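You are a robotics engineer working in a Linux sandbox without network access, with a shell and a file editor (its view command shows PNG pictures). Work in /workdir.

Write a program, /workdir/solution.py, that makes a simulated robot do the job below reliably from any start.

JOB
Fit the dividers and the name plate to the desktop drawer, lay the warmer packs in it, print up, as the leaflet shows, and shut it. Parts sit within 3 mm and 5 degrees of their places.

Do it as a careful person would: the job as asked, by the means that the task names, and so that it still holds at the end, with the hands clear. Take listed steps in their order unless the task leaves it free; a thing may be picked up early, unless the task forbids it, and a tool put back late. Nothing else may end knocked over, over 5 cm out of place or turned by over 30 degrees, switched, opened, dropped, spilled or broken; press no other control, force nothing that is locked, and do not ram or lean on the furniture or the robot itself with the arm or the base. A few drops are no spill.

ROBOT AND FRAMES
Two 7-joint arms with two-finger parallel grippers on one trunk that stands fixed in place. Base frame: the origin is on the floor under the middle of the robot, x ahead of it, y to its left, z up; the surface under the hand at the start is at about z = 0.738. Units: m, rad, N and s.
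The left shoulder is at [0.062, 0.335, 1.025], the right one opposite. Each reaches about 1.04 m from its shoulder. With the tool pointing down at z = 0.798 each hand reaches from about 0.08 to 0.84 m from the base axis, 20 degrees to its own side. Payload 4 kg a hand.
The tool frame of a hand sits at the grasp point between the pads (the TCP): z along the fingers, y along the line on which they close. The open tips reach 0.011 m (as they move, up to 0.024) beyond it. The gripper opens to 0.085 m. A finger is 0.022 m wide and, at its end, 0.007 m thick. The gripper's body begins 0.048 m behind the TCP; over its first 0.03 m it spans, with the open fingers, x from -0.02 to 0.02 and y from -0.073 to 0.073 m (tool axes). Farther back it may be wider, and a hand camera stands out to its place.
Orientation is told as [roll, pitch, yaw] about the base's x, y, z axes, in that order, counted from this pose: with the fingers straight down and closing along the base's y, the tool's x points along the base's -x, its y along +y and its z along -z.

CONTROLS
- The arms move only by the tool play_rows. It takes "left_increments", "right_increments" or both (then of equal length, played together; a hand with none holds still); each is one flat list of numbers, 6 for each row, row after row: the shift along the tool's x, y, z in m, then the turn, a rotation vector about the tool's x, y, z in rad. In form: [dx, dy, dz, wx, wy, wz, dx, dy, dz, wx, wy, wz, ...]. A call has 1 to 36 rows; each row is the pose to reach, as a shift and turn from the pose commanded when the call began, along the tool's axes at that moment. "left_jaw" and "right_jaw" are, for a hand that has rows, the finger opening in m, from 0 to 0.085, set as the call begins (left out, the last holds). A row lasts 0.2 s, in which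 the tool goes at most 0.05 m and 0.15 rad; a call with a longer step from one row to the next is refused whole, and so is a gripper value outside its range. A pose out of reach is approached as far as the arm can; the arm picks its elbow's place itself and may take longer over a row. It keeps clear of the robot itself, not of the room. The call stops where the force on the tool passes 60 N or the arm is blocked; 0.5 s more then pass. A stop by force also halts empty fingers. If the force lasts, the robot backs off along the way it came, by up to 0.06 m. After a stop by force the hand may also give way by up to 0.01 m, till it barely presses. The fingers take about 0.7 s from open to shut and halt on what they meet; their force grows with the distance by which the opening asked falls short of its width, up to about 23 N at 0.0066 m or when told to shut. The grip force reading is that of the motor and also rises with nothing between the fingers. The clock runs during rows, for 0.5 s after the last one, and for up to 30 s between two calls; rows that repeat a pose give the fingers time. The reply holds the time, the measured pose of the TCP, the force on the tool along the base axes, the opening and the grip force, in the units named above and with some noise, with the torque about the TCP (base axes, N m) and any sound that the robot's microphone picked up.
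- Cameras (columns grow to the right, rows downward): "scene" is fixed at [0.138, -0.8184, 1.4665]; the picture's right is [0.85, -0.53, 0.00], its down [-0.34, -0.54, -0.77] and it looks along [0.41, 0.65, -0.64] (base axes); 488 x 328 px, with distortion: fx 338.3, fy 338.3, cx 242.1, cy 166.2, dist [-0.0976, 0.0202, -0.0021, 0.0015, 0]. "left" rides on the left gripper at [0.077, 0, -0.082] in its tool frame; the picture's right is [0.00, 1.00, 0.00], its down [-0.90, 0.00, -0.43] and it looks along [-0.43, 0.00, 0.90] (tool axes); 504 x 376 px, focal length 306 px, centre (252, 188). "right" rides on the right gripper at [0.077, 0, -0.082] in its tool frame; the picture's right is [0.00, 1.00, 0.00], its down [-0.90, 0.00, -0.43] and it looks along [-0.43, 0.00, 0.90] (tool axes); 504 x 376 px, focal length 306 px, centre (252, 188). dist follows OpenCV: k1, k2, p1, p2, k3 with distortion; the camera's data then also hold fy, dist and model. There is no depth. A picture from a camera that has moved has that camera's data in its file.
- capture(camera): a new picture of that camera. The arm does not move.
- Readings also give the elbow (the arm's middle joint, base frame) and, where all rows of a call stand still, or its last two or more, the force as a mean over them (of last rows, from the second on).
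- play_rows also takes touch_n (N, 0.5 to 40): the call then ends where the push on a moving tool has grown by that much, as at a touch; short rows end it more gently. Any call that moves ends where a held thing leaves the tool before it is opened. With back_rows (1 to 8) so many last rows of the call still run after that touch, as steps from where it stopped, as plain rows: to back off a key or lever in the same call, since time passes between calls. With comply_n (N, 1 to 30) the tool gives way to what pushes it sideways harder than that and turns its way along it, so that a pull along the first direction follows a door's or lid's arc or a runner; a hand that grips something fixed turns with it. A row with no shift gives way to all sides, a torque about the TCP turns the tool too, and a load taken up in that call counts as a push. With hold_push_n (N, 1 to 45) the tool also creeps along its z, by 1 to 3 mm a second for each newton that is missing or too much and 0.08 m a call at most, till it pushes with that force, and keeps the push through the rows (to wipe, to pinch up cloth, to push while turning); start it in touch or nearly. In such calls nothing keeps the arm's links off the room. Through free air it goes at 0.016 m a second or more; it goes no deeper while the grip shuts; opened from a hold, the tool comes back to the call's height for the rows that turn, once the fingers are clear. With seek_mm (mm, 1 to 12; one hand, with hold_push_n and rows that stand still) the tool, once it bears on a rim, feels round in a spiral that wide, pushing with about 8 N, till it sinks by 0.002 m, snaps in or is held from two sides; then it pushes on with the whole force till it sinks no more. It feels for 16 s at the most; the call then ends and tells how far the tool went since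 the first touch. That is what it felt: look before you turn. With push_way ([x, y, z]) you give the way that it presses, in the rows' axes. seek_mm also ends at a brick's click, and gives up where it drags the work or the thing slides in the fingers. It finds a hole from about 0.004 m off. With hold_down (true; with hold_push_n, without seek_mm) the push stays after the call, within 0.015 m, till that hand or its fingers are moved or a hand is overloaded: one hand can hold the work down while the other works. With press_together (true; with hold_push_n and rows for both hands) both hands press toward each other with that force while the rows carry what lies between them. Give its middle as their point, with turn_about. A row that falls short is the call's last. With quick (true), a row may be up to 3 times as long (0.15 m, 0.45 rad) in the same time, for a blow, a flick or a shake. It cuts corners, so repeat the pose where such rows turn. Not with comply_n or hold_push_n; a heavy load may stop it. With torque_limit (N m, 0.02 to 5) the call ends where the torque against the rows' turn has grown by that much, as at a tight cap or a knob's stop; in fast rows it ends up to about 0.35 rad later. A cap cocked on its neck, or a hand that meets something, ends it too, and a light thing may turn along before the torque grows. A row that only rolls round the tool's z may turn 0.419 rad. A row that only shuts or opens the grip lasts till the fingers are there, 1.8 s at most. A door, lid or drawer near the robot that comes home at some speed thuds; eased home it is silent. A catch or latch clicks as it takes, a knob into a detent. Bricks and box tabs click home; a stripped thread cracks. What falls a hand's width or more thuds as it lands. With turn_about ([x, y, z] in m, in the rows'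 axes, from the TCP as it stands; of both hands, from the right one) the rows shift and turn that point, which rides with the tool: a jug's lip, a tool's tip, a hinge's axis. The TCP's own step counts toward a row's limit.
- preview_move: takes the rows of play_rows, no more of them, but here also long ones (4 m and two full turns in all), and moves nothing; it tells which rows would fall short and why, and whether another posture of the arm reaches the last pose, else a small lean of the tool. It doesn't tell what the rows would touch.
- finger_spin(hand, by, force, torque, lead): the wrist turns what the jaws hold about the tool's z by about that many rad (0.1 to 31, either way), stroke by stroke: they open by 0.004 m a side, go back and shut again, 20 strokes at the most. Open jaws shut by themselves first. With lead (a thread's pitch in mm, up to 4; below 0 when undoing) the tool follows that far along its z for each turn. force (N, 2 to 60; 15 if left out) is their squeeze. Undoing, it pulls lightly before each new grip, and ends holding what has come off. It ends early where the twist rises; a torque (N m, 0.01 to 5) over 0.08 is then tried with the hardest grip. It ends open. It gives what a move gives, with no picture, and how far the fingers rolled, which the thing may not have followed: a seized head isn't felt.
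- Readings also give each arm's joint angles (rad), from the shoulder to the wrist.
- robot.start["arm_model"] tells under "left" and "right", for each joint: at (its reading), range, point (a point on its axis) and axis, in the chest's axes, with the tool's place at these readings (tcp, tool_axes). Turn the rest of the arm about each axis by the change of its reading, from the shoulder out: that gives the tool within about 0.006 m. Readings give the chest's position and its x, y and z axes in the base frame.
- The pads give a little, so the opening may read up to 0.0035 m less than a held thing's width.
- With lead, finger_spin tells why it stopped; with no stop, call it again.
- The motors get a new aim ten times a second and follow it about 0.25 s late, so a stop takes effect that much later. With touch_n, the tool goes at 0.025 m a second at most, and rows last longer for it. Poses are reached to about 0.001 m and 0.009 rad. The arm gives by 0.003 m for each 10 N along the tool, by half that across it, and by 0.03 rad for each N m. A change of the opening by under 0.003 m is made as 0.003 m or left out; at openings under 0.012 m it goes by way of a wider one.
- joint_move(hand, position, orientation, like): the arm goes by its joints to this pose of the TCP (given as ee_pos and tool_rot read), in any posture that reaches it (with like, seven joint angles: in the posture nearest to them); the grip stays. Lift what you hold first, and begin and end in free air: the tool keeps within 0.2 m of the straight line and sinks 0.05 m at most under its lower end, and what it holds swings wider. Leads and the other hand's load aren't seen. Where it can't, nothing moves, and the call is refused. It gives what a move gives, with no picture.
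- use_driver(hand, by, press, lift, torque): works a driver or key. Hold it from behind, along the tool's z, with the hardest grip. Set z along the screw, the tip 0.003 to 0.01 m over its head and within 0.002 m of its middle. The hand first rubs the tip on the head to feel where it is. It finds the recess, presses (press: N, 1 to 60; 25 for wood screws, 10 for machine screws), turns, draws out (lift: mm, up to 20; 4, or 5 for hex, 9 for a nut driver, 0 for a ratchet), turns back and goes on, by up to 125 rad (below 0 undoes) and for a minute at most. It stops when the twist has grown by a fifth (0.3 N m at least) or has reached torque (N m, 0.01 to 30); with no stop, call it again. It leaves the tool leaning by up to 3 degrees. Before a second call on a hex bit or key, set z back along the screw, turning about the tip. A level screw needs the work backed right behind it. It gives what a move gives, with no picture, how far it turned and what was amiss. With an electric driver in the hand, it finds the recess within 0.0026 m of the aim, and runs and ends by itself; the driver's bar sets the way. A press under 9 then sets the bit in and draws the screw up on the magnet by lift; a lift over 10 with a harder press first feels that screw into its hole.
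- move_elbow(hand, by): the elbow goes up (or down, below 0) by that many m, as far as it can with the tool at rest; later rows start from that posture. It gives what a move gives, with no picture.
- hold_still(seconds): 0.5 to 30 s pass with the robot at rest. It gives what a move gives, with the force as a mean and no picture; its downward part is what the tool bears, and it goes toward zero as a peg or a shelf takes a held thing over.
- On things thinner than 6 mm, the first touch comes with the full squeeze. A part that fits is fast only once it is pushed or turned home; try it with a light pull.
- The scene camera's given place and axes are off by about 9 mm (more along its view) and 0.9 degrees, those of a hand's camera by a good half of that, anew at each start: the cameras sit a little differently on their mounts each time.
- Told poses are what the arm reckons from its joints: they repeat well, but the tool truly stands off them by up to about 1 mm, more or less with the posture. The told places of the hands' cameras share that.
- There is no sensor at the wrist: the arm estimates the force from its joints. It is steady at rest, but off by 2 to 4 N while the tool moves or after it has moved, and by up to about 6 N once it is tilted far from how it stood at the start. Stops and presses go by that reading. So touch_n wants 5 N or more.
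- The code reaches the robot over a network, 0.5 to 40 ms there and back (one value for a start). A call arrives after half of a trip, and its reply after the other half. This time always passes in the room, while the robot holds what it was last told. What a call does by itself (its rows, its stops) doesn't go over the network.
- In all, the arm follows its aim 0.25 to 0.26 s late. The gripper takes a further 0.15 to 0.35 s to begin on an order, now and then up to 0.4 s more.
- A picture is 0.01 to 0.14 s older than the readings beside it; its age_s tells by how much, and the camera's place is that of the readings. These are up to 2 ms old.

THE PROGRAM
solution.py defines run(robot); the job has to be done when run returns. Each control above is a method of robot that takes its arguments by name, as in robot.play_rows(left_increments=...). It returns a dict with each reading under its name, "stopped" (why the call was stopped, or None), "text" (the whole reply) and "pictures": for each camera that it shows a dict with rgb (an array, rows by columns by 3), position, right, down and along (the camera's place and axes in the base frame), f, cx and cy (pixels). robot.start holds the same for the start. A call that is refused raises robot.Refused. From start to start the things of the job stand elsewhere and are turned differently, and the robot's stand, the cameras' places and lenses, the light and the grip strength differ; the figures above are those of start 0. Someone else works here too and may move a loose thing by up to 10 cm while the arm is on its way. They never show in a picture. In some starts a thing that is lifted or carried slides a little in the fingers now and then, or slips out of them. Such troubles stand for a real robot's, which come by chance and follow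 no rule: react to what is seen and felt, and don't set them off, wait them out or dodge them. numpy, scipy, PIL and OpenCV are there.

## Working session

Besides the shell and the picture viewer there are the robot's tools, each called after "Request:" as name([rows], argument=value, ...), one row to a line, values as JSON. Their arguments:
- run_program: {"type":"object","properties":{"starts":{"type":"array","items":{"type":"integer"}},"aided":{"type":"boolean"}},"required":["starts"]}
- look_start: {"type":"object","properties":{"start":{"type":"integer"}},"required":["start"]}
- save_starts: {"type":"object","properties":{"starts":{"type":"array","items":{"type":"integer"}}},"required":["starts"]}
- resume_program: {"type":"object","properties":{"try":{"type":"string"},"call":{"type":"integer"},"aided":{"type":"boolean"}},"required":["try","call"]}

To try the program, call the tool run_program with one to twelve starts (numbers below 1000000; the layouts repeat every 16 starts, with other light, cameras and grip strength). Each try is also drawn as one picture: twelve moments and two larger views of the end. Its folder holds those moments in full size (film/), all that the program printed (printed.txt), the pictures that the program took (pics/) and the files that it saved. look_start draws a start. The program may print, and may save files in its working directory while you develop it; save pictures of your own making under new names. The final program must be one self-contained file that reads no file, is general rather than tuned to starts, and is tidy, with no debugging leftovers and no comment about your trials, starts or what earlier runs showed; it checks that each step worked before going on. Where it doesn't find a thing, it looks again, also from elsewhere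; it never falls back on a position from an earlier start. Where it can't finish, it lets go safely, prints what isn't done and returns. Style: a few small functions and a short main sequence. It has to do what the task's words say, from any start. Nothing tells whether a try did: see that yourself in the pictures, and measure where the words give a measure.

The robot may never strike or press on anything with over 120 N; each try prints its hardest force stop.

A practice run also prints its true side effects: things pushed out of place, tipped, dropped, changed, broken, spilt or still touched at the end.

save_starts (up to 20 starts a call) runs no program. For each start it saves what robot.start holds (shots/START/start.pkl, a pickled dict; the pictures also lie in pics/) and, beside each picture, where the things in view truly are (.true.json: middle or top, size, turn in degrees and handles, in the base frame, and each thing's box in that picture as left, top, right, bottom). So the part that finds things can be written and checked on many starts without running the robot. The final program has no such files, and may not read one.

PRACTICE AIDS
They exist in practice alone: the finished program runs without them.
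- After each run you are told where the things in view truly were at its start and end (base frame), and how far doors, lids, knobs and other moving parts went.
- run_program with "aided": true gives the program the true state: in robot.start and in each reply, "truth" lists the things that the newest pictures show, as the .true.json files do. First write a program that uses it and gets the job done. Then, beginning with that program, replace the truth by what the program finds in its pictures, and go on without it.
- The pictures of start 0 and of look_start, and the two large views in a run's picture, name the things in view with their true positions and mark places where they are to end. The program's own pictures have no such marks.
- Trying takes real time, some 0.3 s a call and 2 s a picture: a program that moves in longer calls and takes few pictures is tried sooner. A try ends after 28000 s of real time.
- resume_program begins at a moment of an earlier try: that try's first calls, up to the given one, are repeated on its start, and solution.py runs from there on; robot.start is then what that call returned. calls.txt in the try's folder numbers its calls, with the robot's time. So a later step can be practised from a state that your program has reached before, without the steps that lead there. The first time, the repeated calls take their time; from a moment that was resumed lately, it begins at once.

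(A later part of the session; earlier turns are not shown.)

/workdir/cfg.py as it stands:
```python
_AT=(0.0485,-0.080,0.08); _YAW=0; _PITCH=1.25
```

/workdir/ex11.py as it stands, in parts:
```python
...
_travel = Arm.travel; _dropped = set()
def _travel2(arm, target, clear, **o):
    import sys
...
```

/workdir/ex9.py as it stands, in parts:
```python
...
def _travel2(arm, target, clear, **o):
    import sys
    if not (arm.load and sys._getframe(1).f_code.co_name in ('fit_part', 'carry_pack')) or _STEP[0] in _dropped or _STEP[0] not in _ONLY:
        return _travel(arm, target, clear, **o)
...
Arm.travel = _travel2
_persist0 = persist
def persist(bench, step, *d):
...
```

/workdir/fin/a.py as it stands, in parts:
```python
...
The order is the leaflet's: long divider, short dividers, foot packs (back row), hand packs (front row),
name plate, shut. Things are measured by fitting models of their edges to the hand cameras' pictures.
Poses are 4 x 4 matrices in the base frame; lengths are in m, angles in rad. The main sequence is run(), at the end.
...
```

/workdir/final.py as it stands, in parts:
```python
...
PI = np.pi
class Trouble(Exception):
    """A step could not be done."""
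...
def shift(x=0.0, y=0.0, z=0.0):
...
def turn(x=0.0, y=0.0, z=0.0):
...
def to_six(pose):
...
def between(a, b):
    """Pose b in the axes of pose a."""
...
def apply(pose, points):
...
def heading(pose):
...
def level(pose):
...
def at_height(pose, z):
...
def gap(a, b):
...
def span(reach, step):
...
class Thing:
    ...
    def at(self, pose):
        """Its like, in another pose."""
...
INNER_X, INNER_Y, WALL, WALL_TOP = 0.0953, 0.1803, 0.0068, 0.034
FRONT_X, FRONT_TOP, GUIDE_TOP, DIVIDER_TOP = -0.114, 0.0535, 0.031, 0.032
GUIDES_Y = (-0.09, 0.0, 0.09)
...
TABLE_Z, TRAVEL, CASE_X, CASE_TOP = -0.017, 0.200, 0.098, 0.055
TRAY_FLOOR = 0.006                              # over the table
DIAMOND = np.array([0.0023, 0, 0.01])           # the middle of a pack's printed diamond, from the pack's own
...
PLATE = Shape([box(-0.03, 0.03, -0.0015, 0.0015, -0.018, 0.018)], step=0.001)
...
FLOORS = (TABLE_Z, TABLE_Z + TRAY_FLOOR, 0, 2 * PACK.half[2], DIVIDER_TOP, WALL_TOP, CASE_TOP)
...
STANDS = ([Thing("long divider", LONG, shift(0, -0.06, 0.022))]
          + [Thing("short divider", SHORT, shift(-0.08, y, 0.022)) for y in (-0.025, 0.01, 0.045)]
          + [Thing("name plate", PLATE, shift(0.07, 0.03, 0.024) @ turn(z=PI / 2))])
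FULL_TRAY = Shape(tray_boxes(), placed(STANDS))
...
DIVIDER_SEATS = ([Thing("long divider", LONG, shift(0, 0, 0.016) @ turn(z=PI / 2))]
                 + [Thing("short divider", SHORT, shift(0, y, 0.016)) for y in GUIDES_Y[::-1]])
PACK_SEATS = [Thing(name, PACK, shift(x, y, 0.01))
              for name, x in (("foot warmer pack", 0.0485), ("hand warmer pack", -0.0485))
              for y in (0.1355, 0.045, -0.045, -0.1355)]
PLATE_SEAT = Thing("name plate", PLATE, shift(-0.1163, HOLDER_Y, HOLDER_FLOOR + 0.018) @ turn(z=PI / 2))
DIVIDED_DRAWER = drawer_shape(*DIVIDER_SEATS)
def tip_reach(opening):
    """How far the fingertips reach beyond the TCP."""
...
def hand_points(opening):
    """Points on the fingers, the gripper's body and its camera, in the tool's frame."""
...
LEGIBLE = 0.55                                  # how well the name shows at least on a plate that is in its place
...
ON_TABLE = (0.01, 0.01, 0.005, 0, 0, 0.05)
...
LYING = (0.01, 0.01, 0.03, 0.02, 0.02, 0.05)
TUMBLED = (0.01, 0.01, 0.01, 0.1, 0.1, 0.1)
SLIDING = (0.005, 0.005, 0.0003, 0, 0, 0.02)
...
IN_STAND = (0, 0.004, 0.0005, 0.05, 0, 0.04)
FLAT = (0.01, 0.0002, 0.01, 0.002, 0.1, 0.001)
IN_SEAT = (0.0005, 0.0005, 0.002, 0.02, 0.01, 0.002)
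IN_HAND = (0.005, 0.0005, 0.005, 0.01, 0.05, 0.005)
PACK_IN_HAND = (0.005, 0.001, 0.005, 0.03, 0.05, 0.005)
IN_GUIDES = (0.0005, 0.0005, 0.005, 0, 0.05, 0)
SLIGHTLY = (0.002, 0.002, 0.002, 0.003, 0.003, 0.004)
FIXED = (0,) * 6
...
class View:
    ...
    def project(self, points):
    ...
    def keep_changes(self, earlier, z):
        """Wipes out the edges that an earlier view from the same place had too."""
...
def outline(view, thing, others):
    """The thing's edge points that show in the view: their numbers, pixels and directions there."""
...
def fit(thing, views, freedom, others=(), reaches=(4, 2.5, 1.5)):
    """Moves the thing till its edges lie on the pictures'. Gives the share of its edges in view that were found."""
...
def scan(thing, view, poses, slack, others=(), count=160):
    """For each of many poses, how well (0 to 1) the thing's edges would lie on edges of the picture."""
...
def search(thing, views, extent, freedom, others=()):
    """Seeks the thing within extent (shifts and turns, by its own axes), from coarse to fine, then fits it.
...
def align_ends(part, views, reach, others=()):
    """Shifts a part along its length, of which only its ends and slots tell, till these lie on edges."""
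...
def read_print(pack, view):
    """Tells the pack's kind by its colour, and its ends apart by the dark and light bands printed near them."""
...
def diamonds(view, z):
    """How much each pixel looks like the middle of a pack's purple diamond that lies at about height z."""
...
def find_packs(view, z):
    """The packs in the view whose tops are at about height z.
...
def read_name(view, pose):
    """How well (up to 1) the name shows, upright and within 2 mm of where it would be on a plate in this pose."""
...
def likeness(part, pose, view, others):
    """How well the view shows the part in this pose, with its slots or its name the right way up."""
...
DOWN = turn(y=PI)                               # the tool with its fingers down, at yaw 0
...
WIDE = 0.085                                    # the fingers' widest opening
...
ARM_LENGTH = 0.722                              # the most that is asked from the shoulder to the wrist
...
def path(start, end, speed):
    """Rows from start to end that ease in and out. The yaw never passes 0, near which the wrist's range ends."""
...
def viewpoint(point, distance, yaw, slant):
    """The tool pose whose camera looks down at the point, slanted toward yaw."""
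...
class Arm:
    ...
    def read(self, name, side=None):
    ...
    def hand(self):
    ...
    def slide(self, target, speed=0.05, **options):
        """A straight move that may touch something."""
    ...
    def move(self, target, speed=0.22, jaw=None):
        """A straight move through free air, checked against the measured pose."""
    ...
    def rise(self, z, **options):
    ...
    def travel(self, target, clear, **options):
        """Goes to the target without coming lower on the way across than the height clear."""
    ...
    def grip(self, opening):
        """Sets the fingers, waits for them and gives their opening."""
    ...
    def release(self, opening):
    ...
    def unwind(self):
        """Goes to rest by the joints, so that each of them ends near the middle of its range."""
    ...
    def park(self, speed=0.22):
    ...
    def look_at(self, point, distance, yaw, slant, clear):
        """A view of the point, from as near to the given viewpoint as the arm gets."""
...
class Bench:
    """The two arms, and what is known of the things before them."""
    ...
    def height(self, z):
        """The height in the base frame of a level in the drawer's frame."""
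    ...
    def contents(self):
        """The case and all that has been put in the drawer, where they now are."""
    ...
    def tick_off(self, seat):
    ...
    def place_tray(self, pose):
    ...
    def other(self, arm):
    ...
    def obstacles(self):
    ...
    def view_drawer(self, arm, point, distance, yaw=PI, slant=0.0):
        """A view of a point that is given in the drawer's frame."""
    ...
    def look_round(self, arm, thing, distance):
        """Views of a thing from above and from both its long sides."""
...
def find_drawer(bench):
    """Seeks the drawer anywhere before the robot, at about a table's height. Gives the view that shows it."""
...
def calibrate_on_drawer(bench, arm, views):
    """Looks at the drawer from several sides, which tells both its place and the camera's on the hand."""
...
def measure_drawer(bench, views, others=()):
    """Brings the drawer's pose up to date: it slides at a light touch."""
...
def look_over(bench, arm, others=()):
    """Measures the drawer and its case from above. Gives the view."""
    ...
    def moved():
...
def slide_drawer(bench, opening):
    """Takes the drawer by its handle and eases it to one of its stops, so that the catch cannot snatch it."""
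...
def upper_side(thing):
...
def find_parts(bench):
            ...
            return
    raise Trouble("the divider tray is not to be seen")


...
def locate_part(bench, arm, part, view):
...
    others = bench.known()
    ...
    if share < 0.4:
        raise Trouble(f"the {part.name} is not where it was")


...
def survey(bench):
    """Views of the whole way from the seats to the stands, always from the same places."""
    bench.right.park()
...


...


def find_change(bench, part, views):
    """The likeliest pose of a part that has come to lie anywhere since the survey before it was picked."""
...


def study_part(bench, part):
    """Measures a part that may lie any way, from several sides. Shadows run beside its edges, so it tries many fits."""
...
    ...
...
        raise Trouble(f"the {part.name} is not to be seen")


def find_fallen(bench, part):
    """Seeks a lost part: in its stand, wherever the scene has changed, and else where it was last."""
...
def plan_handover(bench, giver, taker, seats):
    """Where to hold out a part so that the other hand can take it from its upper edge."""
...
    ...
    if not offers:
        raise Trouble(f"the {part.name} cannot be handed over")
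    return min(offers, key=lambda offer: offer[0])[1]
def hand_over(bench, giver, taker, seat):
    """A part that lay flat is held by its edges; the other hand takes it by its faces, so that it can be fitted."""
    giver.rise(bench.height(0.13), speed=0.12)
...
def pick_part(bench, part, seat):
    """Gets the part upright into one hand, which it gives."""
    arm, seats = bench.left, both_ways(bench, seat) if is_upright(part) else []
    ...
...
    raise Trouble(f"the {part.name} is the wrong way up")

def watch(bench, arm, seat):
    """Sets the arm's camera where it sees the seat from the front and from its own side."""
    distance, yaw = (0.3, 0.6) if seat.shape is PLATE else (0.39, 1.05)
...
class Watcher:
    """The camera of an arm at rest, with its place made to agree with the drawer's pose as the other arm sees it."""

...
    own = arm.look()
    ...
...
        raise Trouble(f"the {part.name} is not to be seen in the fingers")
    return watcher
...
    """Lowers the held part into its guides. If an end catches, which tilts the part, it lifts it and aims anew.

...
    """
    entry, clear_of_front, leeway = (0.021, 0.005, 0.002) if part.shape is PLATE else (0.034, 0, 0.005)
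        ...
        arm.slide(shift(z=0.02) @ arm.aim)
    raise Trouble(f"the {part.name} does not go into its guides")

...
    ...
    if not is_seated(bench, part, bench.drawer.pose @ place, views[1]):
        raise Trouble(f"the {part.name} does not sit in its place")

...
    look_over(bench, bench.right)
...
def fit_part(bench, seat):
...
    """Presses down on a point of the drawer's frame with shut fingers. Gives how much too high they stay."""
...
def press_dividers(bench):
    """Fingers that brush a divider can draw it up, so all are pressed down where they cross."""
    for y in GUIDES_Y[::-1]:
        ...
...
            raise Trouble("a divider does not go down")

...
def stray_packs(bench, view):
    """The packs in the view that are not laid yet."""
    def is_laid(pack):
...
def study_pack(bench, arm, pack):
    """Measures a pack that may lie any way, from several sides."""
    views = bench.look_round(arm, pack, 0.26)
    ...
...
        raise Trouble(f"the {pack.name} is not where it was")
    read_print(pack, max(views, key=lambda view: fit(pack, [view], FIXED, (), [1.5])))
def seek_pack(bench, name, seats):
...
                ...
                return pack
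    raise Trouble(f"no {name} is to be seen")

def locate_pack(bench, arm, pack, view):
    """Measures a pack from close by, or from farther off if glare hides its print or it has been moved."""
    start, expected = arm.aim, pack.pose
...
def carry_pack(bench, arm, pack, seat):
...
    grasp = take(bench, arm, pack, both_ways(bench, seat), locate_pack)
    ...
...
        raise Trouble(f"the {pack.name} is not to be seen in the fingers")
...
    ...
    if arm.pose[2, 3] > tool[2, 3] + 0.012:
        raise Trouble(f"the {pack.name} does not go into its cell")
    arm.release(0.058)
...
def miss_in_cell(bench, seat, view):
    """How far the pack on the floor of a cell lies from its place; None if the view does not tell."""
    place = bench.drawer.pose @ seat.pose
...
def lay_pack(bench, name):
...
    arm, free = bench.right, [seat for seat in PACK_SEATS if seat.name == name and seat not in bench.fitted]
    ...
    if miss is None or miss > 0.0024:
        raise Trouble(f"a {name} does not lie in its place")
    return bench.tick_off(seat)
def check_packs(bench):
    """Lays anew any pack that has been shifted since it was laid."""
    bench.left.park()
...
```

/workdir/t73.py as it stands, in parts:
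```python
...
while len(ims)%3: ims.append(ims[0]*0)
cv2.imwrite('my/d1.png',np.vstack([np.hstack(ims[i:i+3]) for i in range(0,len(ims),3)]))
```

```bash
cd /workdir && cat > fin/f.py <<'E'
# ---------------------------------------------------------------- finding dividers and the name plate

def find_parts(bench):
    arm, tray = bench.left, Thing("tray", FULL_TRAY, None)
    for x, y in ((0.08, 0.35), (0.0, 0.45), (0.2, 0.4)):
        tray.pose = bench.drawer.pose @ shift(x, y, TABLE_Z)
        view = bench.view_drawer(arm, (x - 0.02, y, 0), 0.48)
        if search(tray, [view], (0.2, 0.15, 0, 0, 0, 0.5), ON_TABLE) > 0.6:
            bench.place_tray(at_height(tray.pose, bench.height(TABLE_Z)))
            return
    raise Trouble("the divider tray is not to be seen")


def levelled(part):
    return level(part.pose @ upper_side(part)) @ np.linalg.inv(upper_side(part))


def locate_part(bench, arm, part, view):
    """Measures a part from close by. One that the other hand holds out may sit askew in its fingers."""
    others = bench.known()
    if is_lying(part):
        share = search(part, [view], (0, 0, 0.002, 0, 0.01, 0), (0.001,) + FLAT[1:], others)
    else:
        askew = part.at(part.pose)
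        share = search(part, [view], (0, 0.006, 0, 0, 0, 0.03), IN_STAND, others)
        share_askew = search(askew, [view], (0, 0.01, 0, 0, 0, 0.2), IN_STAND, others) if bench.other(arm).load else 0
        if share_askew > share:
            share, part.pose = share_askew, askew.pose
        if (abs(part.pose[2, :2]) < (0.0015 / part.shape.half[0], 0.12)).all():
            part.pose = levelled(part)
    if share < 0.4:
        raise Trouble(f"the {part.name} is not where it was")


def find_in_stand(bench, arm, part):
    distance = 0.15 + 1.4 * part.shape.half[0]
    view = arm.look_at(part.pose[:3, 3], distance, heading(bench.tray.pose) + PI, 0.1, bench.height(0.13))
    locate_part(bench, arm, part, view)
    align_ends(part, [view], 0.012, bench.waiting + [bench.tray])


def survey(bench):
    """Views of the whole way from the seats to the stands, always from the same places."""
    bench.right.park()
    return [bench.view_drawer(bench.left, (x, y, 0), 0.4, slant=slant)
            for x, y, slant in ((-0.04, -0.02, -0.3), (-0.02, 0.16, 0), (0.02, 0.3, 0))]


def rough_finds(bench, part, views):
    """For each level, and each side that the part can lie on, where the views show it best."""
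    finds, sides = [], SIDES[:3 if part.shape is PLATE else 2]
    for side, floor in itertools.product(sides, (TABLE_Z + 0.003, 0, WALL_TOP / 2, WALL_TOP)):
        axes = abs(side[:3, :3])
        finds.append(part.at(bench.drawer.pose @ shift(0.04, 0.15, floor + axes[2] @ part.shape.half) @ side))
        search(finds[-1], views, np.r_[(0.24, 0.4, 0) @ axes, 1.8 * axes[2]], FIXED)
    return finds


def find_change(bench, part, views):
    """The likeliest pose of a part that has come to lie anywhere since the survey before it was picked."""
    half, known, finds = part.shape.half[0], bench.known(), []
    for view, earlier in zip(views, bench.surveyed):
        view.keep_changes(earlier, bench.height(0))
    for found in [part.at(part.pose)] + rough_finds(bench, part, views):
        search(found, views, (0.6 * half, 0.012, 0.012, 0.9, 0.02 / half, 0.02 / half), TUMBLED)
        align_ends(found, views, 0.6 * half, known)
        share = fit(found, views, TUMBLED, known, (2.5, 1.5))
        shown = [len(outline(view, found, known)[0]) / len(part.shape.points) for view in views]
        fresh = np.dot(shown, [scan(found, view, found.pose[None], 0, known)[0] for view in views]) / (sum(shown) + 0.1)
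        is_another = any(thing.shape is part.shape and gap(thing.pose, found.pose) < 0.008 for thing in known)
        if not is_another and apply(found.pose, part.shape.points)[:, 2].min() > bench.height(TABLE_Z - 0.005):
            finds.append((share + fresh, found.pose))
    merit, pose = max(finds, key=lambda find: find[0], default=(0, None))
    return pose if merit > 1.1 else part.pose


def study_part(bench, part):
    """Measures a part that may lie any way, from several sides. Shadows run beside its edges, so it tries many fits."""
    views, known, finds = bench.look_round(bench.left, part, 0.22 + part.shape.half[0]), bench.known(), []
    guesses = [(part.pose @ shift(0, y) @ turn(x=roll), TUMBLED) for y in span(0.004, 0.004) for roll in span(0.3, 0.3)]
    if is_lying(part):
        guesses += [(at_height(levelled(part), bench.height(floor) + part.shape.half[1]), FLAT) for floor in FLOORS]
    for (pose, freedom), z in itertools.product(guesses, span(0.008, 0.004)):
        part.pose = pose @ shift(z=z)
        finds.append((fit(part, views, freedom, known, (2.5, 1.5)) + 0.08 * (freedom is FLAT), part.pose, freedom))
    _, part.pose, freedom = max(finds, key=lambda find: find[0])
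    align_ends(part, views, 0.012, known)
    part.pose = max((part.pose, part.pose @ turn(x=PI)),
                    key=lambda pose: sum(likeness(part, pose, view, known) for view in views) + 0.02 * pose[2, 2])
    if fit(part, views, freedom, known, [1.5]) < 0.7:
        raise Trouble(f"the {part.name} is not to be seen")


def find_fallen(bench, part):
    """Seeks a lost part: in its stand, wherever the scene has changed, and else where it was last."""
    views, tray = survey(bench), bench.tray.at(bench.tray.pose)
    if search(tray, views, (0.01, 0.01, 0, 0, 0, 0.04), SLIDING, bench.known()) > 0.5:
        bench.place_tray(tray.pose)
    stood = part.at(bench.tray.pose @ STANDS[-1 - len(bench.waiting)].pose)
    in_stand = search(stood, views, (0.02, 0.003, 0.003, 0.15, 0.05, 0.03), TUMBLED, bench.known()) > 0.78
    part.pose = stood.pose if in_stand else find_change(bench, part, views)
    study_part(bench, part)


# ---------------------------------------------------------------- fitting dividers and the name plate

def plan_handover(bench, giver, taker, seats):
    """Where to hold out a part so that the other hand can take it from its upper edge."""
    part, hold, offers = giver.load.thing, giver.load.hold, []
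    rolls = 0.75, -0.75, 0.45, -0.45
    for x, y, yaw, roll in itertools.product((0.5, 0.44), (0, 0.1, -0.1), span(PI, PI / 12), rolls):
        pose = shift(x, y, bench.height(0.2)) @ turn(z=yaw) @ turn(x=roll)
        tool = pose @ hold
        if tool[2, 2] < 0 and tool[1, 2] < -0.3 and can_lift(giver, tool):
            grasp = plan_grasp(taker, part.at(pose), seats, [giver.hand.at(tool)])
            if grasp:
                bent_back = max(0.3, -tool[0, 2], -grasp.pick[0, 2])
                offers.append((grasp.cost + max(1.2, twist(giver, tool)) + tool[1, 2] + 5 * bent_back, pose))
    if not offers:
        raise Trouble(f"the {part.name} cannot be handed over")
    return min(offers, key=lambda offer: offer[0])[1]


def hand_over(bench, giver, taker, seat):
    """A part that lay flat is held by its edges; the other hand takes it by its faces, so that it can be fitted."""
    giver.rise(bench.height(0.13), speed=0.12)
    giver.park(0.12)
    look_over(bench, taker)
    slide_drawer(bench, TRAVEL)
    taker.park()
    part, hold = giver.load.thing, giver.load.hold
    giver.move(plan_handover(bench, giver, taker, both_ways(bench, seat)) @ hold, 0.12)
    part.pose = giver.pose @ np.linalg.inv(hold)
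    grasp = take(bench, taker, part, both_ways(bench, seat), locate_part)
    taker.load = grasp._replace(pick=grasp.seat @ grasp.hold)
    giver.release(giver.load.width + 0.012)
    giver.slide(giver.aim @ shift(z=-0.07))
    giver.park()
    taker.park(0.12)


def tipped_in_tray(bench, grasp):
    """The tool pose that sets a held part down aslant in the tray, so that it comes to lie flat."""
    tool = bench.tray.pose @ shift(-0.1) @ turn(y=-0.5) @ turn(z=PI / 2) @ DOWN
    lowest = apply(tool @ np.linalg.inv(grasp.hold), grasp.thing.shape.points)[:, 2].min()
    return shift(z=bench.height(TABLE_Z + TRAY_FLOOR) - lowest) @ tool


def pick_part(bench, part, seat):
    """Gets the part upright into one hand, which it gives."""
    arm, seats = bench.left, both_ways(bench, seat) if is_upright(part) else []
    try:
        grasp = take(bench, arm, part, seats, locate_part)
    except NoRoom:
        drag_clear(bench, arm, part, seats)
        raise
    arm.slide(shift(z=0.025) @ arm.aim)
    if seats:
        return arm
    if is_lying(part):
        hand_over(bench, arm, bench.right, seat)
        return bench.right
    arm.load = grasp._replace(pick=tipped_in_tray(bench, grasp))
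    raise Trouble(f"the {part.name} is the wrong way up")


def watch(bench, arm, seat):
    """Sets the arm's camera where it sees the seat from the front and from its own side."""
    distance, yaw = (0.3, 0.6) if seat.shape is PLATE else (0.39, 1.05)
    point = apply(bench.drawer.pose @ seat.pose, (0, 0, 0.03))
    tool = viewpoint(point, distance, heading(bench.drawer.pose) - arm.sign * yaw, 0.85)
    with contextlib.suppress(OutOfReach):
        arm.travel(tool, bench.height(0.2), jaw=WIDE)


class Watcher:
    """The camera of an arm at rest, with its place made to agree with the drawer's pose as the other arm sees it."""

    def __init__(self, bench, arm, part):
        self.first, seen = arm.look(), bench.drawer.at(bench.drawer.pose)
        fit(seen, [self.first], SLIGHTLY, bench.contents() + [part], (6, 4, 2.5, 1.5))
        self.correction = bench.drawer.pose @ np.linalg.inv(seen.pose)
        self.first.told = self.correction @ self.first.told

    def look(self):
        view = self.first.arm.look()
        view.told = self.correction @ view.told
        return view


def measure_held(bench, arm, part):
    """Measures the drawer, and the part in the arm's fingers, with both hands' cameras. Gives the watching one."""
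    own = arm.look()
    measure_drawer(bench, [own], [part])
    things, watcher = [bench.drawer] + bench.contents(), Watcher(bench, bench.other(arm), part)
    search(part, [own, watcher.first], (0, 0, 0.01, 0, 0.15, 0), (0,) + IN_HAND[1:], things)
    align_ends(part, [own, watcher.first], 0.01, things)
    if fit(part, [own, watcher.first], IN_HAND, things, [1.5]) < 0.6:
        raise Trouble(f"the {part.name} is not to be seen in the fingers")
    return watcher


def insert(bench, arm, part, place):
    """Lowers the held part into its guides. If an end catches, which tilts the part, it lifts it and aims anew.

    Gives the watching camera.
    """
    entry, clear_of_front, leeway = (0.021, 0.005, 0.002) if part.shape is PLATE else (0.034, 0, 0.005)
    hold, along, checked, released = arm.load.hold, 0.0, 0.02, -0.001
    for across in (0, 0, 0.0012, -0.0012, 0.002, -0.002):
        arm.move(bench.drawer.pose @ shift(-clear_of_front, 0, entry + 0.028) @ place @ hold, 0.08)
        part.pose = arm.pose @ np.linalg.inv(hold)
        watcher = measure_held(bench, arm, part)
        hold, goal = between(part.pose, arm.pose), bench.drawer.pose @ place @ shift(along, across)
        if part.shape is PLATE:                 # the fingers end on the drawer's front; it slides the rest of the way
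            checked = released = FRONT_TOP + 0.0003 - apply(place @ hold, hand_points(0.003))[:, 2].min()
        free = all(arm.slide(goal @ shift(z=z) @ hold, 0.02, touch_n=10) for z in (entry + 0.004, checked))
        part.pose = meant = arm.pose @ np.linalg.inv(hold)
        if search(part, [watcher.look()], (0, 0, 0.012, 0, 0.2, 0), IN_GUIDES, [bench.drawer] + bench.contents()) > 0.6:
            lag, tilt = to_six(between(meant, part.pose))[[2, 4]]
            if free and lag + abs(tilt) * part.shape.half[0] < leeway:
                arm.slide(shift(z=released - checked) @ at_height(arm.pose, arm.aim[2, 3]), 0.015, touch_n=10)
                return watcher
            hold, along = between(part.pose, arm.pose), along + 0.0008 * np.sign(tilt)
        arm.slide(shift(z=0.02) @ arm.aim)
    raise Trouble(f"the {part.name} does not go into its guides")


def is_seated(bench, part, goal, view):
    part.pose = goal
    if part.shape is PLATE:
        return read_name(view, goal) > LEGIBLE
    share = fit(part, [view], IN_SEAT, [bench.drawer] + bench.contents(), (2.5, 1.5))
    return share > 0.62 and apart(goal, part.pose, part.shape) < 0.003


def seat_part(bench, arm, seat):
    """Seats the part that the arm holds, while the other hand's camera watches."""
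    part, tool = arm.load.thing, arm.load.seat @ arm.load.hold
    place = between(bench.drawer.pose, arm.load.seat)
    watch(bench, bench.other(arm), seat)
    arm.travel(shift(z=0.07) @ tool, tool[2, 3] + 0.08, speed=0.12)
    watcher = insert(bench, arm, part, place)
    arm.release(0.015)
    arm.slide(shift(z=0.05) @ arm.aim)
    views = [arm.look(), watcher.look()]
    measure_drawer(bench, views, [part.at(bench.drawer.pose @ place)])
    if not is_seated(bench, part, bench.drawer.pose @ place, views[1]):
        raise Trouble(f"the {part.name} does not sit in its place")


def find_again(bench, part, seat):
    """Finds a part after a mishap. Tells whether it has come to sit in its place after all."""
    look_over(bench, bench.right)
    slide_drawer(bench, TRAVEL)
    if part.shape is PLATE:
        watch(bench, bench.right, seat)
        if read_name(bench.right.look(), bench.drawer.pose @ seat.pose) > LEGIBLE:
            return True
    find_fallen(bench, part)
    return is_home(bench, part, seat)


def fit_part(bench, seat):
    """Fits the next part from the tray or, after a mishap, the one that was being handled."""
    if not bench.loose:
        slide_drawer(bench, TRAVEL)
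        bench.surveyed, bench.loose = survey(bench), bench.waiting.pop(0)
        find_in_stand(bench, bench.left, bench.loose)
    elif find_again(bench, bench.loose, seat):
        return bench.tick_off(seat)
    seat_part(bench, pick_part(bench, bench.loose, seat), seat)
    return bench.tick_off(seat)


def press_home(bench, arm, point):
    """Presses down on a point of the drawer's frame with shut fingers. Gives how much too high they stay."""
    tool = bench.drawer.pose @ shift(*point) @ shift(z=tip_reach(0)) @ turn(z=PI) @ DOWN
    arm.travel(shift(z=0.025) @ tool, bench.height(0.09), jaw=0)
    for push in (8, 25):
        arm.slide(shift(z=-0.0004 * push) @ tool, 0.012, touch_n=push)
        high = arm.pose[2, 3] - tool[2, 3]
        if high < 0.002:
            break
    arm.slide(shift(z=0.03) @ tool)
    return high


def press_dividers(bench):
    """Fingers that brush a divider can draw it up, so all are pressed down where they cross."""
    for y in GUIDES_Y[::-1]:
        arm = bench.left if apply(bench.drawer.pose, (0, y, 0))[1] > -0.1 else bench.right
        bench.other(arm).park()
        if press_home(bench, arm, (0, y, DIVIDER_TOP)) > 0.003:
            raise Trouble("a divider does not go down")


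E
cat > fin/g.py <<'E'
# ---------------------------------------------------------------- packs

def stray_packs(bench, view):
    """The packs in the view that are not laid yet."""
    def is_laid(pack):
        return any(np.linalg.norm(view.project(pack.pose[:3, 3]) - view.project(laid.pose[:3, 3])) < 20
                   for laid in bench.contents() if laid.name == pack.name)

    return [pack for pack in find_packs(view, bench.height(0.012)) if not is_laid(pack)]


def study_pack(bench, arm, pack):
    """Measures a pack that may lie any way, from several sides."""
    views = bench.look_round(arm, pack, 0.26)
    spots = np.stack(np.meshgrid(span(0.04, 0.003), span(0.04, 0.003), span(0.045, 0.003) + 0.04), -1)
    spots = apply(at_height(level(pack.pose), bench.height(0)), spots.reshape(len(spots), -1, 3))
    purple = sum(cv2.remap(diamonds(view, bench.height(0.02)), np.float32(view.project(spots)), None, cv2.INTER_LINEAR)
                 for view in views)
    pack.pose = shift(*spots.reshape(-1, 3)[purple.argmax()]) @ shift(z=-DIAMOND[2])
    if search(pack, views, (0.005, 0.005, 0.003, 0.6, 0.6, PI / 2), TUMBLED) < 0.5:
        raise Trouble(f"the {pack.name} is not where it was")
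    read_print(pack, max(views, key=lambda view: fit(pack, [view], FIXED, (), [1.5])))


def seek_pack(bench, name, seats):
    """Looks round for a pack of this kind: the farthest ahead or, after a mishap, the one that was being handled."""
    arm, lost, far_ahead = bench.right, bench.loose, shift(2, -0.3)
    spots = [(0.07, -0.33), (0.1, -0.5), (0.05, -0.15), (0.25, -0.35), (-0.08, -0.35), (0.0, 0.05)]
    if lost:
        spots.insert(0, between(bench.drawer.pose, lost.pose)[:2, 3])
    for x, y in spots:
        seen = stray_packs(bench, bench.view_drawer(arm, (x, y, 0), 0.42))
        wanted = sorted((pack for pack in seen if pack.name == name),
                        key=lambda pack: gap(pack.pose, lost.pose if lost else far_ahead))
        for pack in wanted:
            bench.loose, bench.packs = pack, [other for other in seen if other is not pack]
            if lost:
                study_pack(bench, arm, pack)
            if lost or pack is wanted[-1] or plan_grasp(arm, pack, seats, bench.obstacles()):
                return pack
    raise Trouble(f"no {name} is to be seen")


def locate_pack(bench, arm, pack, view):
    """Measures a pack from close by, or from farther off if glare hides its print or it has been moved."""
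    start, expected = arm.aim, pack.pose
    if search(pack, [view], (0.015, 0.015, 0.012, 0, 0, 0.15), LYING) > 0.7:
        read_print(pack, view)
    else:
        pack.pose, opening = expected, arm.read("opening")
        study_pack(bench, arm, pack)
        arm.travel(start, bench.height(0.11), jaw=opening)
    if pack.pose[2, 2] > np.cos(0.06):
        pack.pose = level(pack.pose)


def carry_pack(bench, arm, pack, seat):
    """Takes the pack, sees how it sits in the fingers once over its cell, and sets it down there."""
    grasp = take(bench, arm, pack, both_ways(bench, seat), locate_pack)
    arm.slide(shift(z=0.025) @ arm.aim)
    tool = grasp.seat @ grasp.hold
    arm.travel(shift(z=0.062) @ tool, tool[2, 3] + 0.07, speed=0.15)
    pack.pose = meant = arm.pose @ np.linalg.inv(grasp.hold)
    if search(pack, [arm.look()], (0.015, 0.002, 0.012, 0.2, 0.4, 0), PACK_IN_HAND) < 0.7:
        raise Trouble(f"the {pack.name} is not to be seen in the fingers")
    roll = to_six(between(meant, pack.pose))[3]         # the pads keep it square
    tool = grasp.seat @ between(pack.pose @ turn(x=-roll), arm.pose)
    arm.move(shift(z=0.058) @ tool, 0.05)
    arm.slide(tool, 0.025, touch_n=8)
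    if arm.pose[2, 3] > tool[2, 3] + 0.012:
        raise Trouble(f"the {pack.name} does not go into its cell")
    arm.release(0.058)
    arm.slide(shift(z=0.018) @ arm.aim, 0.03)
    arm.grip(0.052)                                     # narrower, to rise clear of the dividers
    arm.slide(shift(z=0.05) @ arm.aim, 0.08)
    pack.pose = bench.drawer.pose @ seat.pose


def miss_in_cell(bench, seat, view):
    """How far the pack on the floor of a cell lies from its place; None if the view does not tell."""
    place = bench.drawer.pose @ seat.pose
    pack = seat.at(place)
    share = search(pack, [view], (0.008, 0.016, 0, 0, 0, 0.15), SLIDING, [bench.drawer])
    read_print(pack, view)
    if share > 0.7 and pack.name == seat.name:
        return max(gap(place, pack.pose), 0.035 * abs(between(place, pack.pose)[1, 0]))
    return None


def lay_pack(bench, name):
    """Lays a pack of this kind in the next free cell of its row, or in the one that it has fallen into."""
    arm, free = bench.right, [seat for seat in PACK_SEATS if seat.name == name and seat not in bench.fitted]
    bench.left.park()
    if bench.loose:
        look_over(bench, arm)
    slide_drawer(bench, TRAVEL)
    pack = seek_pack(bench, name, both_ways(bench, free[0]))
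    seat = min(free, key=lambda seat: min(gap(bench.drawer.pose @ seat.pose, pack.pose), 0.05))
    if is_home(bench, pack, seat):
        return bench.tick_off(seat)
    try:
        carry_pack(bench, arm, pack, seat)
    except NoRoom:
        if gap(pack.pose, shift(*arm.shoulder)) > max(ARM_LENGTH - 0.03, gap(pack.pose, shift(*bench.left.shoulder))):
            arm.park()
            arm = bench.left
        drag_clear(bench, arm, pack, [])
    miss = miss_in_cell(bench, seat, look_over(bench, arm, [pack]))
    if miss is None:
        miss = miss_in_cell(bench, seat, bench.view_drawer(arm, seat.pose[:3, 3], 0.25, slant=0.3))
    if miss is None or miss > 0.0024:
        raise Trouble(f"a {name} does not lie in its place")
    return bench.tick_off(seat)


def check_packs(bench):
    """Lays anew any pack that has been shifted since it was laid."""
    bench.left.park()
    view = look_over(bench, bench.right)
    for seat in PACK_SEATS:
        if seat in bench.fitted and (miss_in_cell(bench, seat, view) or 0) > 0.0026:
            bench.fitted.remove(seat)
    for seat in PACK_SEATS:
        while seat not in bench.fitted:
            bench.loose = bench.loose or seat.at(bench.drawer.pose @ seat.pose)
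            lay_pack(bench, seat.name)


E
cat > fin/z.py <<'E'
# ---------------------------------------------------------------- the job

ATTEMPTS = 8                                    # at each step
MISHAPS = (Trouble, ValueError, cv2.error)      # the last two come of a picture that cannot be measured


def get_ready(bench):
    """Finds the drawer and its parts, and makes the two arms and their cameras agree."""
    bench.left.unwind()
    bench.right.unwind()
    bench.left.park()
    by_right = calibrate_on_drawer(bench, bench.right, [find_drawer(bench)])
    bench.right.park()
    correction = calibrate_on_drawer(bench, bench.left, []) @ np.linalg.inv(by_right)
    bench.right.base, bench.right.aim = correction @ bench.right.base, correction @ bench.right.aim
    find_parts(bench)


def measure_cells(bench):
    """From here on the dividers count as a part of the drawer."""
    bench.drawer.shape, bench.fitted = DIVIDED_DRAWER, []
    bench.left.park()
    look_over(bench, bench.right)


def shut_drawer(bench):
    bench.left.park()
    look_over(bench, bench.right)
    slide_drawer(bench, 0.0)


def let_go(bench):
    """Puts back whatever a hand still holds, and lifts the hands clear."""
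    for arm in (bench.left, bench.right):
        with contextlib.suppress(Trouble):
            if arm.load:
                arm.slide(shift(z=0.02) @ arm.pose)
                arm.travel(shift(z=0.03) @ arm.load.pick, bench.height(0.12), speed=0.12)
                arm.slide(arm.load.pick, 0.02, touch_n=8)
        with contextlib.suppress(Trouble):
            if bench.drawer.pose is not None and arm.pose[2, 3] < bench.height(0.12):
                arm.aim = arm.pose
                arm.release(max(arm.read("opening") + 0.003, 0.016))
                arm.slide(arm.pose @ shift(z=-0.03), 0.03, touch_n=25)
                arm.slide(at_height(arm.pose, max(arm.pose[2, 3], bench.height(0.12))), 0.1)
            arm.park()


def persist(bench, task, step, *details):
    """Does a step; after a mishap it lets go and begins the step anew. Tells whether it got done."""
    for _ in range(ATTEMPTS):
        try:
            step(bench, *details)
            return True
        except MISHAPS as mishap:
            print(f"While trying to {task}: {mishap}.")
            let_go(bench)
    return False


def run(robot):
    bench = Bench(robot)
    steps = [("find the drawer and its parts", get_ready),
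             *[(f"fit the {seat.name}", fit_part, seat) for seat in DIVIDER_SEATS],
             ("measure the cells", measure_cells),
             *[(f"lay a {seat.name}", lay_pack, seat.name) for seat in PACK_SEATS],
             ("fit the name plate", fit_part, PLATE_SEAT),
             ("check the packs", check_packs),
             ("press the dividers home", press_dividers),
             ("shut the drawer", shut_drawer)]
    while steps and persist(bench, *steps[0]):
        steps.pop(0)
    if steps:
        print(f"Not done: {', '.join(step[0] for step in steps)}.")
E
cat fin/[a-z].py > final.py; python - <<'E'
import re,ast,collections,builtins
s=open('/workdir/final.py').read(); print(len(s.splitlines()),'lines')
for i,l in enumerate(s.splitlines(),1):
    if len(l)>120: print('long',i,len(l))
t=ast.parse(s); c=collections.Counter(re.findall(r'[A-Za-z_]\w*',s))
defs=[n.name for n in ast.walk(t) if isinstance(n,(ast.FunctionDef,ast.ClassDef))]+[n.id for n in ast.walk(t) if isinstance(n,ast.Name) and isinstance(n.ctx,ast.Store)]
print('once',[d for d in set(defs) if c[d]==1])
import symtable
import sys; sys.path.insert(0,'/workdir'); import final
def walk(tb):
    for x in tb.get_symbols():
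        if x.is_global() and x.is_referenced() and not hasattr(final,x.get_name()) and not hasattr(builtins,x.get_name()): print('undefined',tb.get_name(),x.get_name())
        if tb.get_type()=='function' and x.is_local() and not x.is_referenced() and x.get_name() not in('_','.0') and not any(x.get_name() in [y.get_name() for y in ch.get_symbols()] for ch in tb.get_children()): print('unused',tb.get_name(),x.get_name())
    for ch in tb.get_children(): walk(ch)
walk(symtable.symtable(s,'f','exec'))
print(sorted([(n.end_lineno-n.lineno+1,n.name) for n in ast.walk(t) if isinstance(n,ast.FunctionDef)])[-6:])
E
```

```text
1636 lines
once []
undefined top s
undefined top y
undefined top part
undefined top b
undefined top name
undefined top x
unused divider_boxes half_width
unused divider_boxes low
unused divider_boxes high
unused tray_boxes rim
unused stand_boxes block
unused hand_points inner
unused hand_points tip
unused hand_shape inner
unused hand_shape tip
unused find_edges across
unused find_edges sure
unused edge_maps disc
unused fit others
unused calibrate reach
unused look_round distance
unused look_round across
unused both_ways bench
unused both_ways seat
unused plan_grasp worth_of_room
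unused plan_grasp cost
unused drag_moves square
unused drag_holds opening
unused stray_packs is_laid
[(22, 'plan_grasp'), (23, 'match_edges'), (24, 'calibrate'), (24, 'insert'), (24, 'lay_pack'), (25, 'search')]
```

```bash
cd /workdir && python - <<'E'
s=open('ex9.py').read()
s=s[:s.index('_persist0 = persist')].replace("'fit_part'","'seat_part'")
s+='''_STEP = [0]; _persist0 = persist
def persist(bench, *a):
    _STEP[0] += 1; return _persist0(bench, *a)
def print(*a): note('RETRY', *a)
'''
open('ex12.py','w').write(s)
E
cat > y.sh <<'E'
# y.sh "config": clean source + log wrapper + deliberate drops
echo "$1" > cfg.py; cat fin/[a-z].py > final.py; cat final.py ex12.py cfg.py src/dev.py > solution.py; echo "note('start')" > /dev/null; python -c "import solution"
E
sh y.sh "_TILT=0.05; _ONLY={3,8,12,15}; _SEED=3"
```

```text
(no output)
```

Request:
run_program(starts=[57,62], aided=true)

```text
start 57: the program ran to its end; ended at 1310 s after 667 calls; force stops 0; side effects: none; picture: runs/051_start57/film.png
truly, at the start (base frame, m): long divider middle [0.678, 0.258, 0.758], turned -8.0 degrees; short divider middle [0.603, 0.303, 0.758], turned -8.0 degrees; short divider middle [0.608, 0.338, 0.758], turned -8.0 degrees; short divider middle [0.612, 0.373, 0.758], turned -8.0 degrees; name plate middle [0.759, 0.338, 0.76], turned -98.0 degrees; foot warmer pack middle [0.414, -0.236, 0.752], turned -98.0 degrees; foot warmer pack middle [0.487, -0.34, 0.752], turned -99.0 degrees; foot warmer pack middle [0.577, -0.358, 0.752], turned 82.0 degrees; foot warmer pack middle [0.789, -0.298, 0.746], turned 167.0 degrees; hand warmer pack middle [0.397, -0.322, 0.752], turned -105.0 degrees; hand warmer pack middle [0.504, -0.254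, 0.752], turned 77.0 degrees; hand warmer pack middle [0.594, -0.272, 0.752], turned -104.0 degrees; hand warmer pack middle [0.794, -0.436, 0.746], turned 6.0 degrees; warmer tray middle [0.541, -0.306, 0.741], turned -101.0 degrees; desktop drawer middle [0.521, 0.02, 0.763], slid to 0.1922 (shut 0.0, open 0.2)
truly, at the end (base frame, m): long divider middle [0.745, -0.019, 0.769], turned -100.0 degrees; short divider middle [0.76, 0.069, 0.769], turned -10.0 degrees; short divider middle [0.745, -0.019, 0.769], turned -10.0 degrees; short divider middle [0.729, -0.108, 0.769], turned -10.0 degrees; name plate middle [0.61, -0.118, 0.78], turned 80.0 degrees; foot warmer pack middle [0.77, -0.16, 0.763], turned -100.0 degrees; foot warmer pack middle [0.785, -0.071, 0.763], turned -100.0 degrees; foot warmer pack middle [0.801, 0.017, 0.763], turned 80.0 degrees; hand warmer pack middle [0.69, -0.055, 0.763], turned -100.0 degrees; hand warmer pack middle [0.706, 0.034, 0.763], turned 80.0 degrees; hand warmer pack middle [0.721, 0.123, 0.763], turned -100.0 degrees; hand warmer pack middle [0.675, -0.144, 0.763], turned 80.0 degrees; warmer tray middle [0.541, -0.306, 0.741], turned -101.0 degrees; divider tray middle [0.686, 0.321, 0.745], turned -98.0 degrees
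truly, parts that move: desktop drawer slides from 0 (shut) to 200 (open) mm: 192.2 at the start, 0 to 200 on the way, 0 at the end

start 62: the program ran to its end; ended at 870 s after 455 calls; force stops 0; side effects: none; picture: runs/051_start62/film.png
truly, at the start (base frame, m): long divider middle [0.565, 0.299, 0.755], turned -1.0 degrees; short divider middle [0.486, 0.337, 0.755], turned -1.0 degrees; short divider middle [0.487, 0.372, 0.755], turned -1.0 degrees; short divider middle [0.487, 0.407, 0.755], turned -1.0 degrees; name plate middle [0.637, 0.388, 0.757], turned -91.0 degrees; foot warmer pack middle [0.491, -0.3, 0.749], turned -81.0 degrees; foot warmer pack middle [0.592, -0.378, 0.749], turned -82.0 degrees; foot warmer pack middle [0.683, -0.368, 0.749], turned 99.0 degrees; foot warmer pack middle [0.766, -0.271, 0.749], turned -80.0 degrees; hand warmer pack middle [0.5, -0.387, 0.749], turned -88.0 degrees; hand warmer pack middle [0.583, -0.29, 0.749], turned 94.0 degrees; hand warmer pack middle [0.674, -0.281, 0.749], turned -87.0 degrees; hand warmer pack middle [0.775, -0.359, 0.749], turned -86.0 degrees; warmer tray middle [0.633, -0.329, 0.738], turned -84.0 degrees; desktop drawer middle [0.503, 0.001, 0.76], slid to 0.1946 (shut 0.0, open 0.2); desktop drawer unit middle [0.736, 0.035, 0.769], turned -82.0 degrees
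truly, at the end (base frame, m): long divider middle [0.533, 0.006, 0.766], turned -82.0 degrees; short divider middle [0.52, 0.095, 0.766], turned 8.0 degrees; short divider middle [0.532, 0.006, 0.766], turned 8.0 degrees; short divider middle [0.545, -0.084, 0.766], turned 8.0 degrees; foot warmer pack middle [0.491, -0.3, 0.749], turned -81.0 degrees; foot warmer pack middle [0.592, -0.378, 0.749], turned -82.0 degrees; foot warmer pack middle [0.581, -0.007, 0.775], turned 98.0 degrees; foot warmer pack middle [0.561, 0.147, 0.76], turned -82.0 degrees; hand warmer pack middle [0.5, -0.387, 0.749], turned -88.0 degrees; hand warmer pack middle [0.583, -0.29, 0.749], turned 94.0 degrees; hand warmer pack middle [0.674, -0.281, 0.749], turned -87.0 degrees; hand warmer pack middle [0.775, -0.359, 0.749], turned -86.0 degrees; divider tray middle [0.566, 0.359, 0.742], turned -91.0 degrees; warmer tray middle [0.633, -0.329, 0.738], turned -84.0 degrees
truly, parts that move: desktop drawer slides from 0 (shut) to 200 (open) mm: 194.6 at the start, 194.6 to 200 on the way, 199.8 at the end
```

```bash
cd /workdir && python ev.py | cut -c1-150
```

```text
051_start57 calls 668 placed 13 worst hand warmer pack [1.1 0.6 1.1] yaw 0 tilt 0 open 0.0000
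   145 let_go>slide>play: slip
    100 RETRY While trying to fit the short divider: dev drop.
    141 RETRY While trying to fit the short divider: the short divider is not where it was.
    318 RETRY While trying to lay a foot warmer pack: dev drop.
    441 RETRY While trying to lay a hand warmer pack: dev drop.
    566 RETRY While trying to fit the name plate: dev drop.
051_start62 calls 456 placed 5 worst short divider [-0.9  1.1  1.1] yaw 0 tilt 0 open 0.1998
    94 RETRY While trying to fit the short divider: dev drop.
    250 RETRY While trying to lay a foot warmer pack: dev drop.
    275 RETRY While trying to lay a foot warmer pack: the fingers cannot get at the foot warmer pack.
    305 RETRY While trying to lay a foot warmer pack: the fingers cannot get at the foot warmer pack.
    325 RETRY While trying to lay a foot warmer pack: the fingers cannot get at the foot warmer pack.
    346 RETRY While trying to lay a foot warmer pack: the fingers cannot get at the foot warmer pack.
    378 RETRY While trying to lay a foot warmer pack: the fingers cannot get at the foot warmer pack.
    419 RETRY While trying to lay a foot warmer pack: the fingers cannot get at the foot warmer pack.
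    451 RETRY While trying to lay a foot warmer pack: the fingers cannot get at the foot warmer pack.
    456 RETRY Not done: lay a foot warmer pack, lay a foot warmer pack, lay a foot warmer pack, lay a hand warmer pack, lay a hand warmer pack, lay a 
```

```bash
cd /workdir && cat > lg.py <<'E'
import pickle,sys,cv2,numpy as np
# lg.py RUN a b : compact call list;  lg.py RUN p c1,c2 : pictures
log=pickle.load(open(f'runs/{sys.argv[1]}/log.pkl','rb'))
if sys.argv[2]=='p':
    ims=[]; C=[i for i,l in enumerate(log) if l[0]=='capture']
    for k in sys.argv[3].split(','):
        k=min(C,key=lambda c:abs(c-int(k))); im=np.array(list(log[k][2]['pictures'].values())[0]['rgb'],np.uint8)[:,:,::-1].copy()
        ims.append(cv2.putText(im,str(k),(5,20),0,.6,(0,255,255)))
    while len(ims)%3 and len(ims)>3: ims.append(ims[0]*0)
    cv2.imwrite('my/d1.png',np.vstack([np.hstack(ims[i:i+3]) for i in range(0,len(ims),3)]))
else:
    last=None
    for i in range(int(sys.argv[2]),int(sys.argv[3])):
        n,kw,r,st=log[i]; s=[x for x in st.split('>') if x not in('run','persist','call','play','move','travel','_travel2','rise','look_at','look','view_drawer')]
        T=[(t['centre'],t['yaw'],t['tilt']) for t in r.get('truth') or [] if t.get('tilt',0)>2] if n=='capture' else ''
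        m='>'.join(s[1:4])+(' STOP %s'%r['stopped'][:20] if r.get('stopped') else '')
        if m!=last or T and T!=globals().get('lt'): print(i,m,T if T!=globals().get('lt') else '')
        last=m; lt=T or globals().get('lt')
E
python lg.py 051_start62 250 380; python lg.py 051_start62 p 258,272,302
```

```text
250 release>grip 
251 slide 
253 park 
255 look_over 
256 look_over [([0.581, -0.007, 0.775], 98.0, 50)]
257 seek_pack 
259 seek_pack>study_pack>look_round 
265 carry_pack>take>close_in 
275 release>grip 
276 slide 
278 park 
280 look_over 
282 seek_pack 
284 seek_pack>study_pack>look_round 
295 carry_pack>take>close_in 
305 release>grip 
306 slide 
308 park 
310 look_over 
312 seek_pack 
314 seek_pack>study_pack>look_round 
325 release>grip 
326 slide 
328 park 
331 look_over 
333 seek_pack 
335 seek_pack>study_pack>look_round 
346 release>grip 
347 slide 
349 park 
351 park>unwind 
352 look_over 
354 seek_pack 
356 seek_pack>study_pack>look_round 
367 carry_pack>take>close_in 
378 release>grip 
379 slide 
```

View /workdir/my/d1.png

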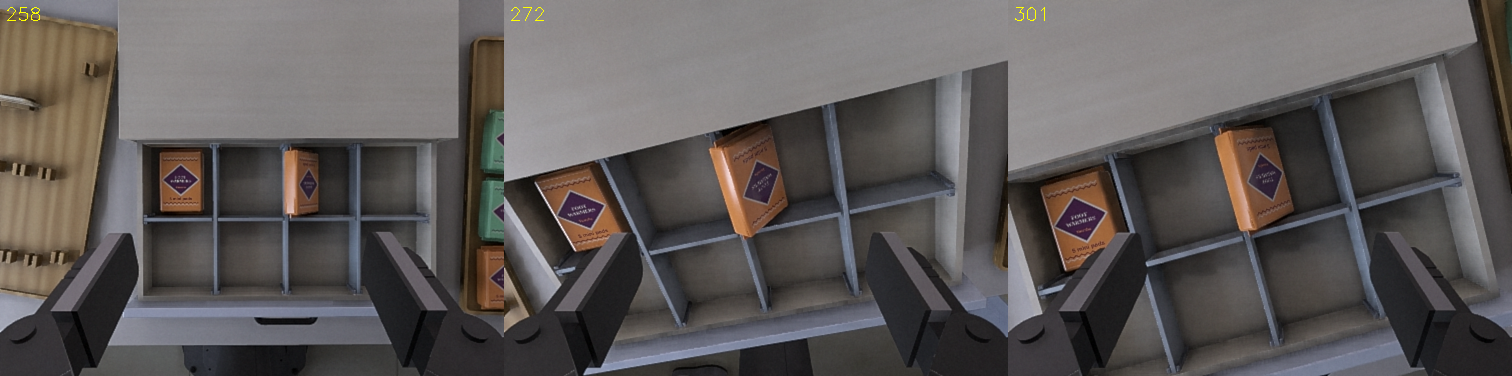

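```bash
cd /workdir && grep -n "def load" -A22 t4.py t57.py rep.py replay.py 2>/dev/null | cut -c1-220 | head -40; head -3 t4.py t57.py
```

```text
rep.py:5:def load(run):
rep.py-6-    log=pickle.load(open(glob.glob(f'/workdir/runs/{run}/log.pkl')[-1],'rb'))
rep.py-7-    rob=types.SimpleNamespace(start=log[0][2]); rd=dict(rob.start)
rep.py-8-    arms={s:Arm(rob,s,rd) for s in ('left','right')}; views=[]
rep.py-9-    for i,(n,kw,r,st) in enumerate(log):
rep.py-10-        if n=='capture' and kw['camera']!='scene':
rep.py-11-            rob.capture=lambda camera:r
rep.py-12-            v=arms[kw['camera']].look(); v.truth=r.get('truth'); v.call=i; v.stack=st; v.tool={s:a.pose for s,a in arms.items()}; views.append(v)
rep.py-13-        elif n not in('capture','note'): rd.update(r)
rep.py-14-    return log,arms,views
rep.py-15-def draw(v,things,sc=2,others=()):
rep.py-16-    im=cv2.resize(np.clip(v.rgb[:,:,::-1]*1.15,0,255).astype(np.uint8),None,fx=sc,fy=sc,interpolation=cv2.INTER_CUBIC)
rep.py-17-    for t in things:
rep.py-18-        o=[x for x in list(things)+list(others) if x is not t]
rep.py-19-        for u in outline(v,t,o)[1]: im[int((u[1]+.5)*sc),int((u[0]+.5)*sc)]=(255,128,0)
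rep.py-20-        p,f,n,w=match_edges(v,t,o,1.5); uv=v.project(apply(t.pose,p))
rep.py-21-        for u,e,ww in zip(uv,np.linalg.norm(uv-f,axis=1),w): cv2.circle(im,(int((u[0]+.5)*sc),int((u[1]+.5)*sc)),1 if sc>1.5 else 0,(0,255,0) if e<1 and ww>0 else (0,0,255),-1)
rep.py-22-    cv2.putText(im,f'{v.call} {v.arm.side}',(5,18),0,0.55,(0,255,255),1)
rep.py-23-    return im
rep.py-24-def six(p): return to_six(p)*1000
==> t4.py <==
from rep import *
import re,sys
def mounts(run,arms):

==> t57.py <==
from t31 import *
import rep,functools
NOTES=[]
```

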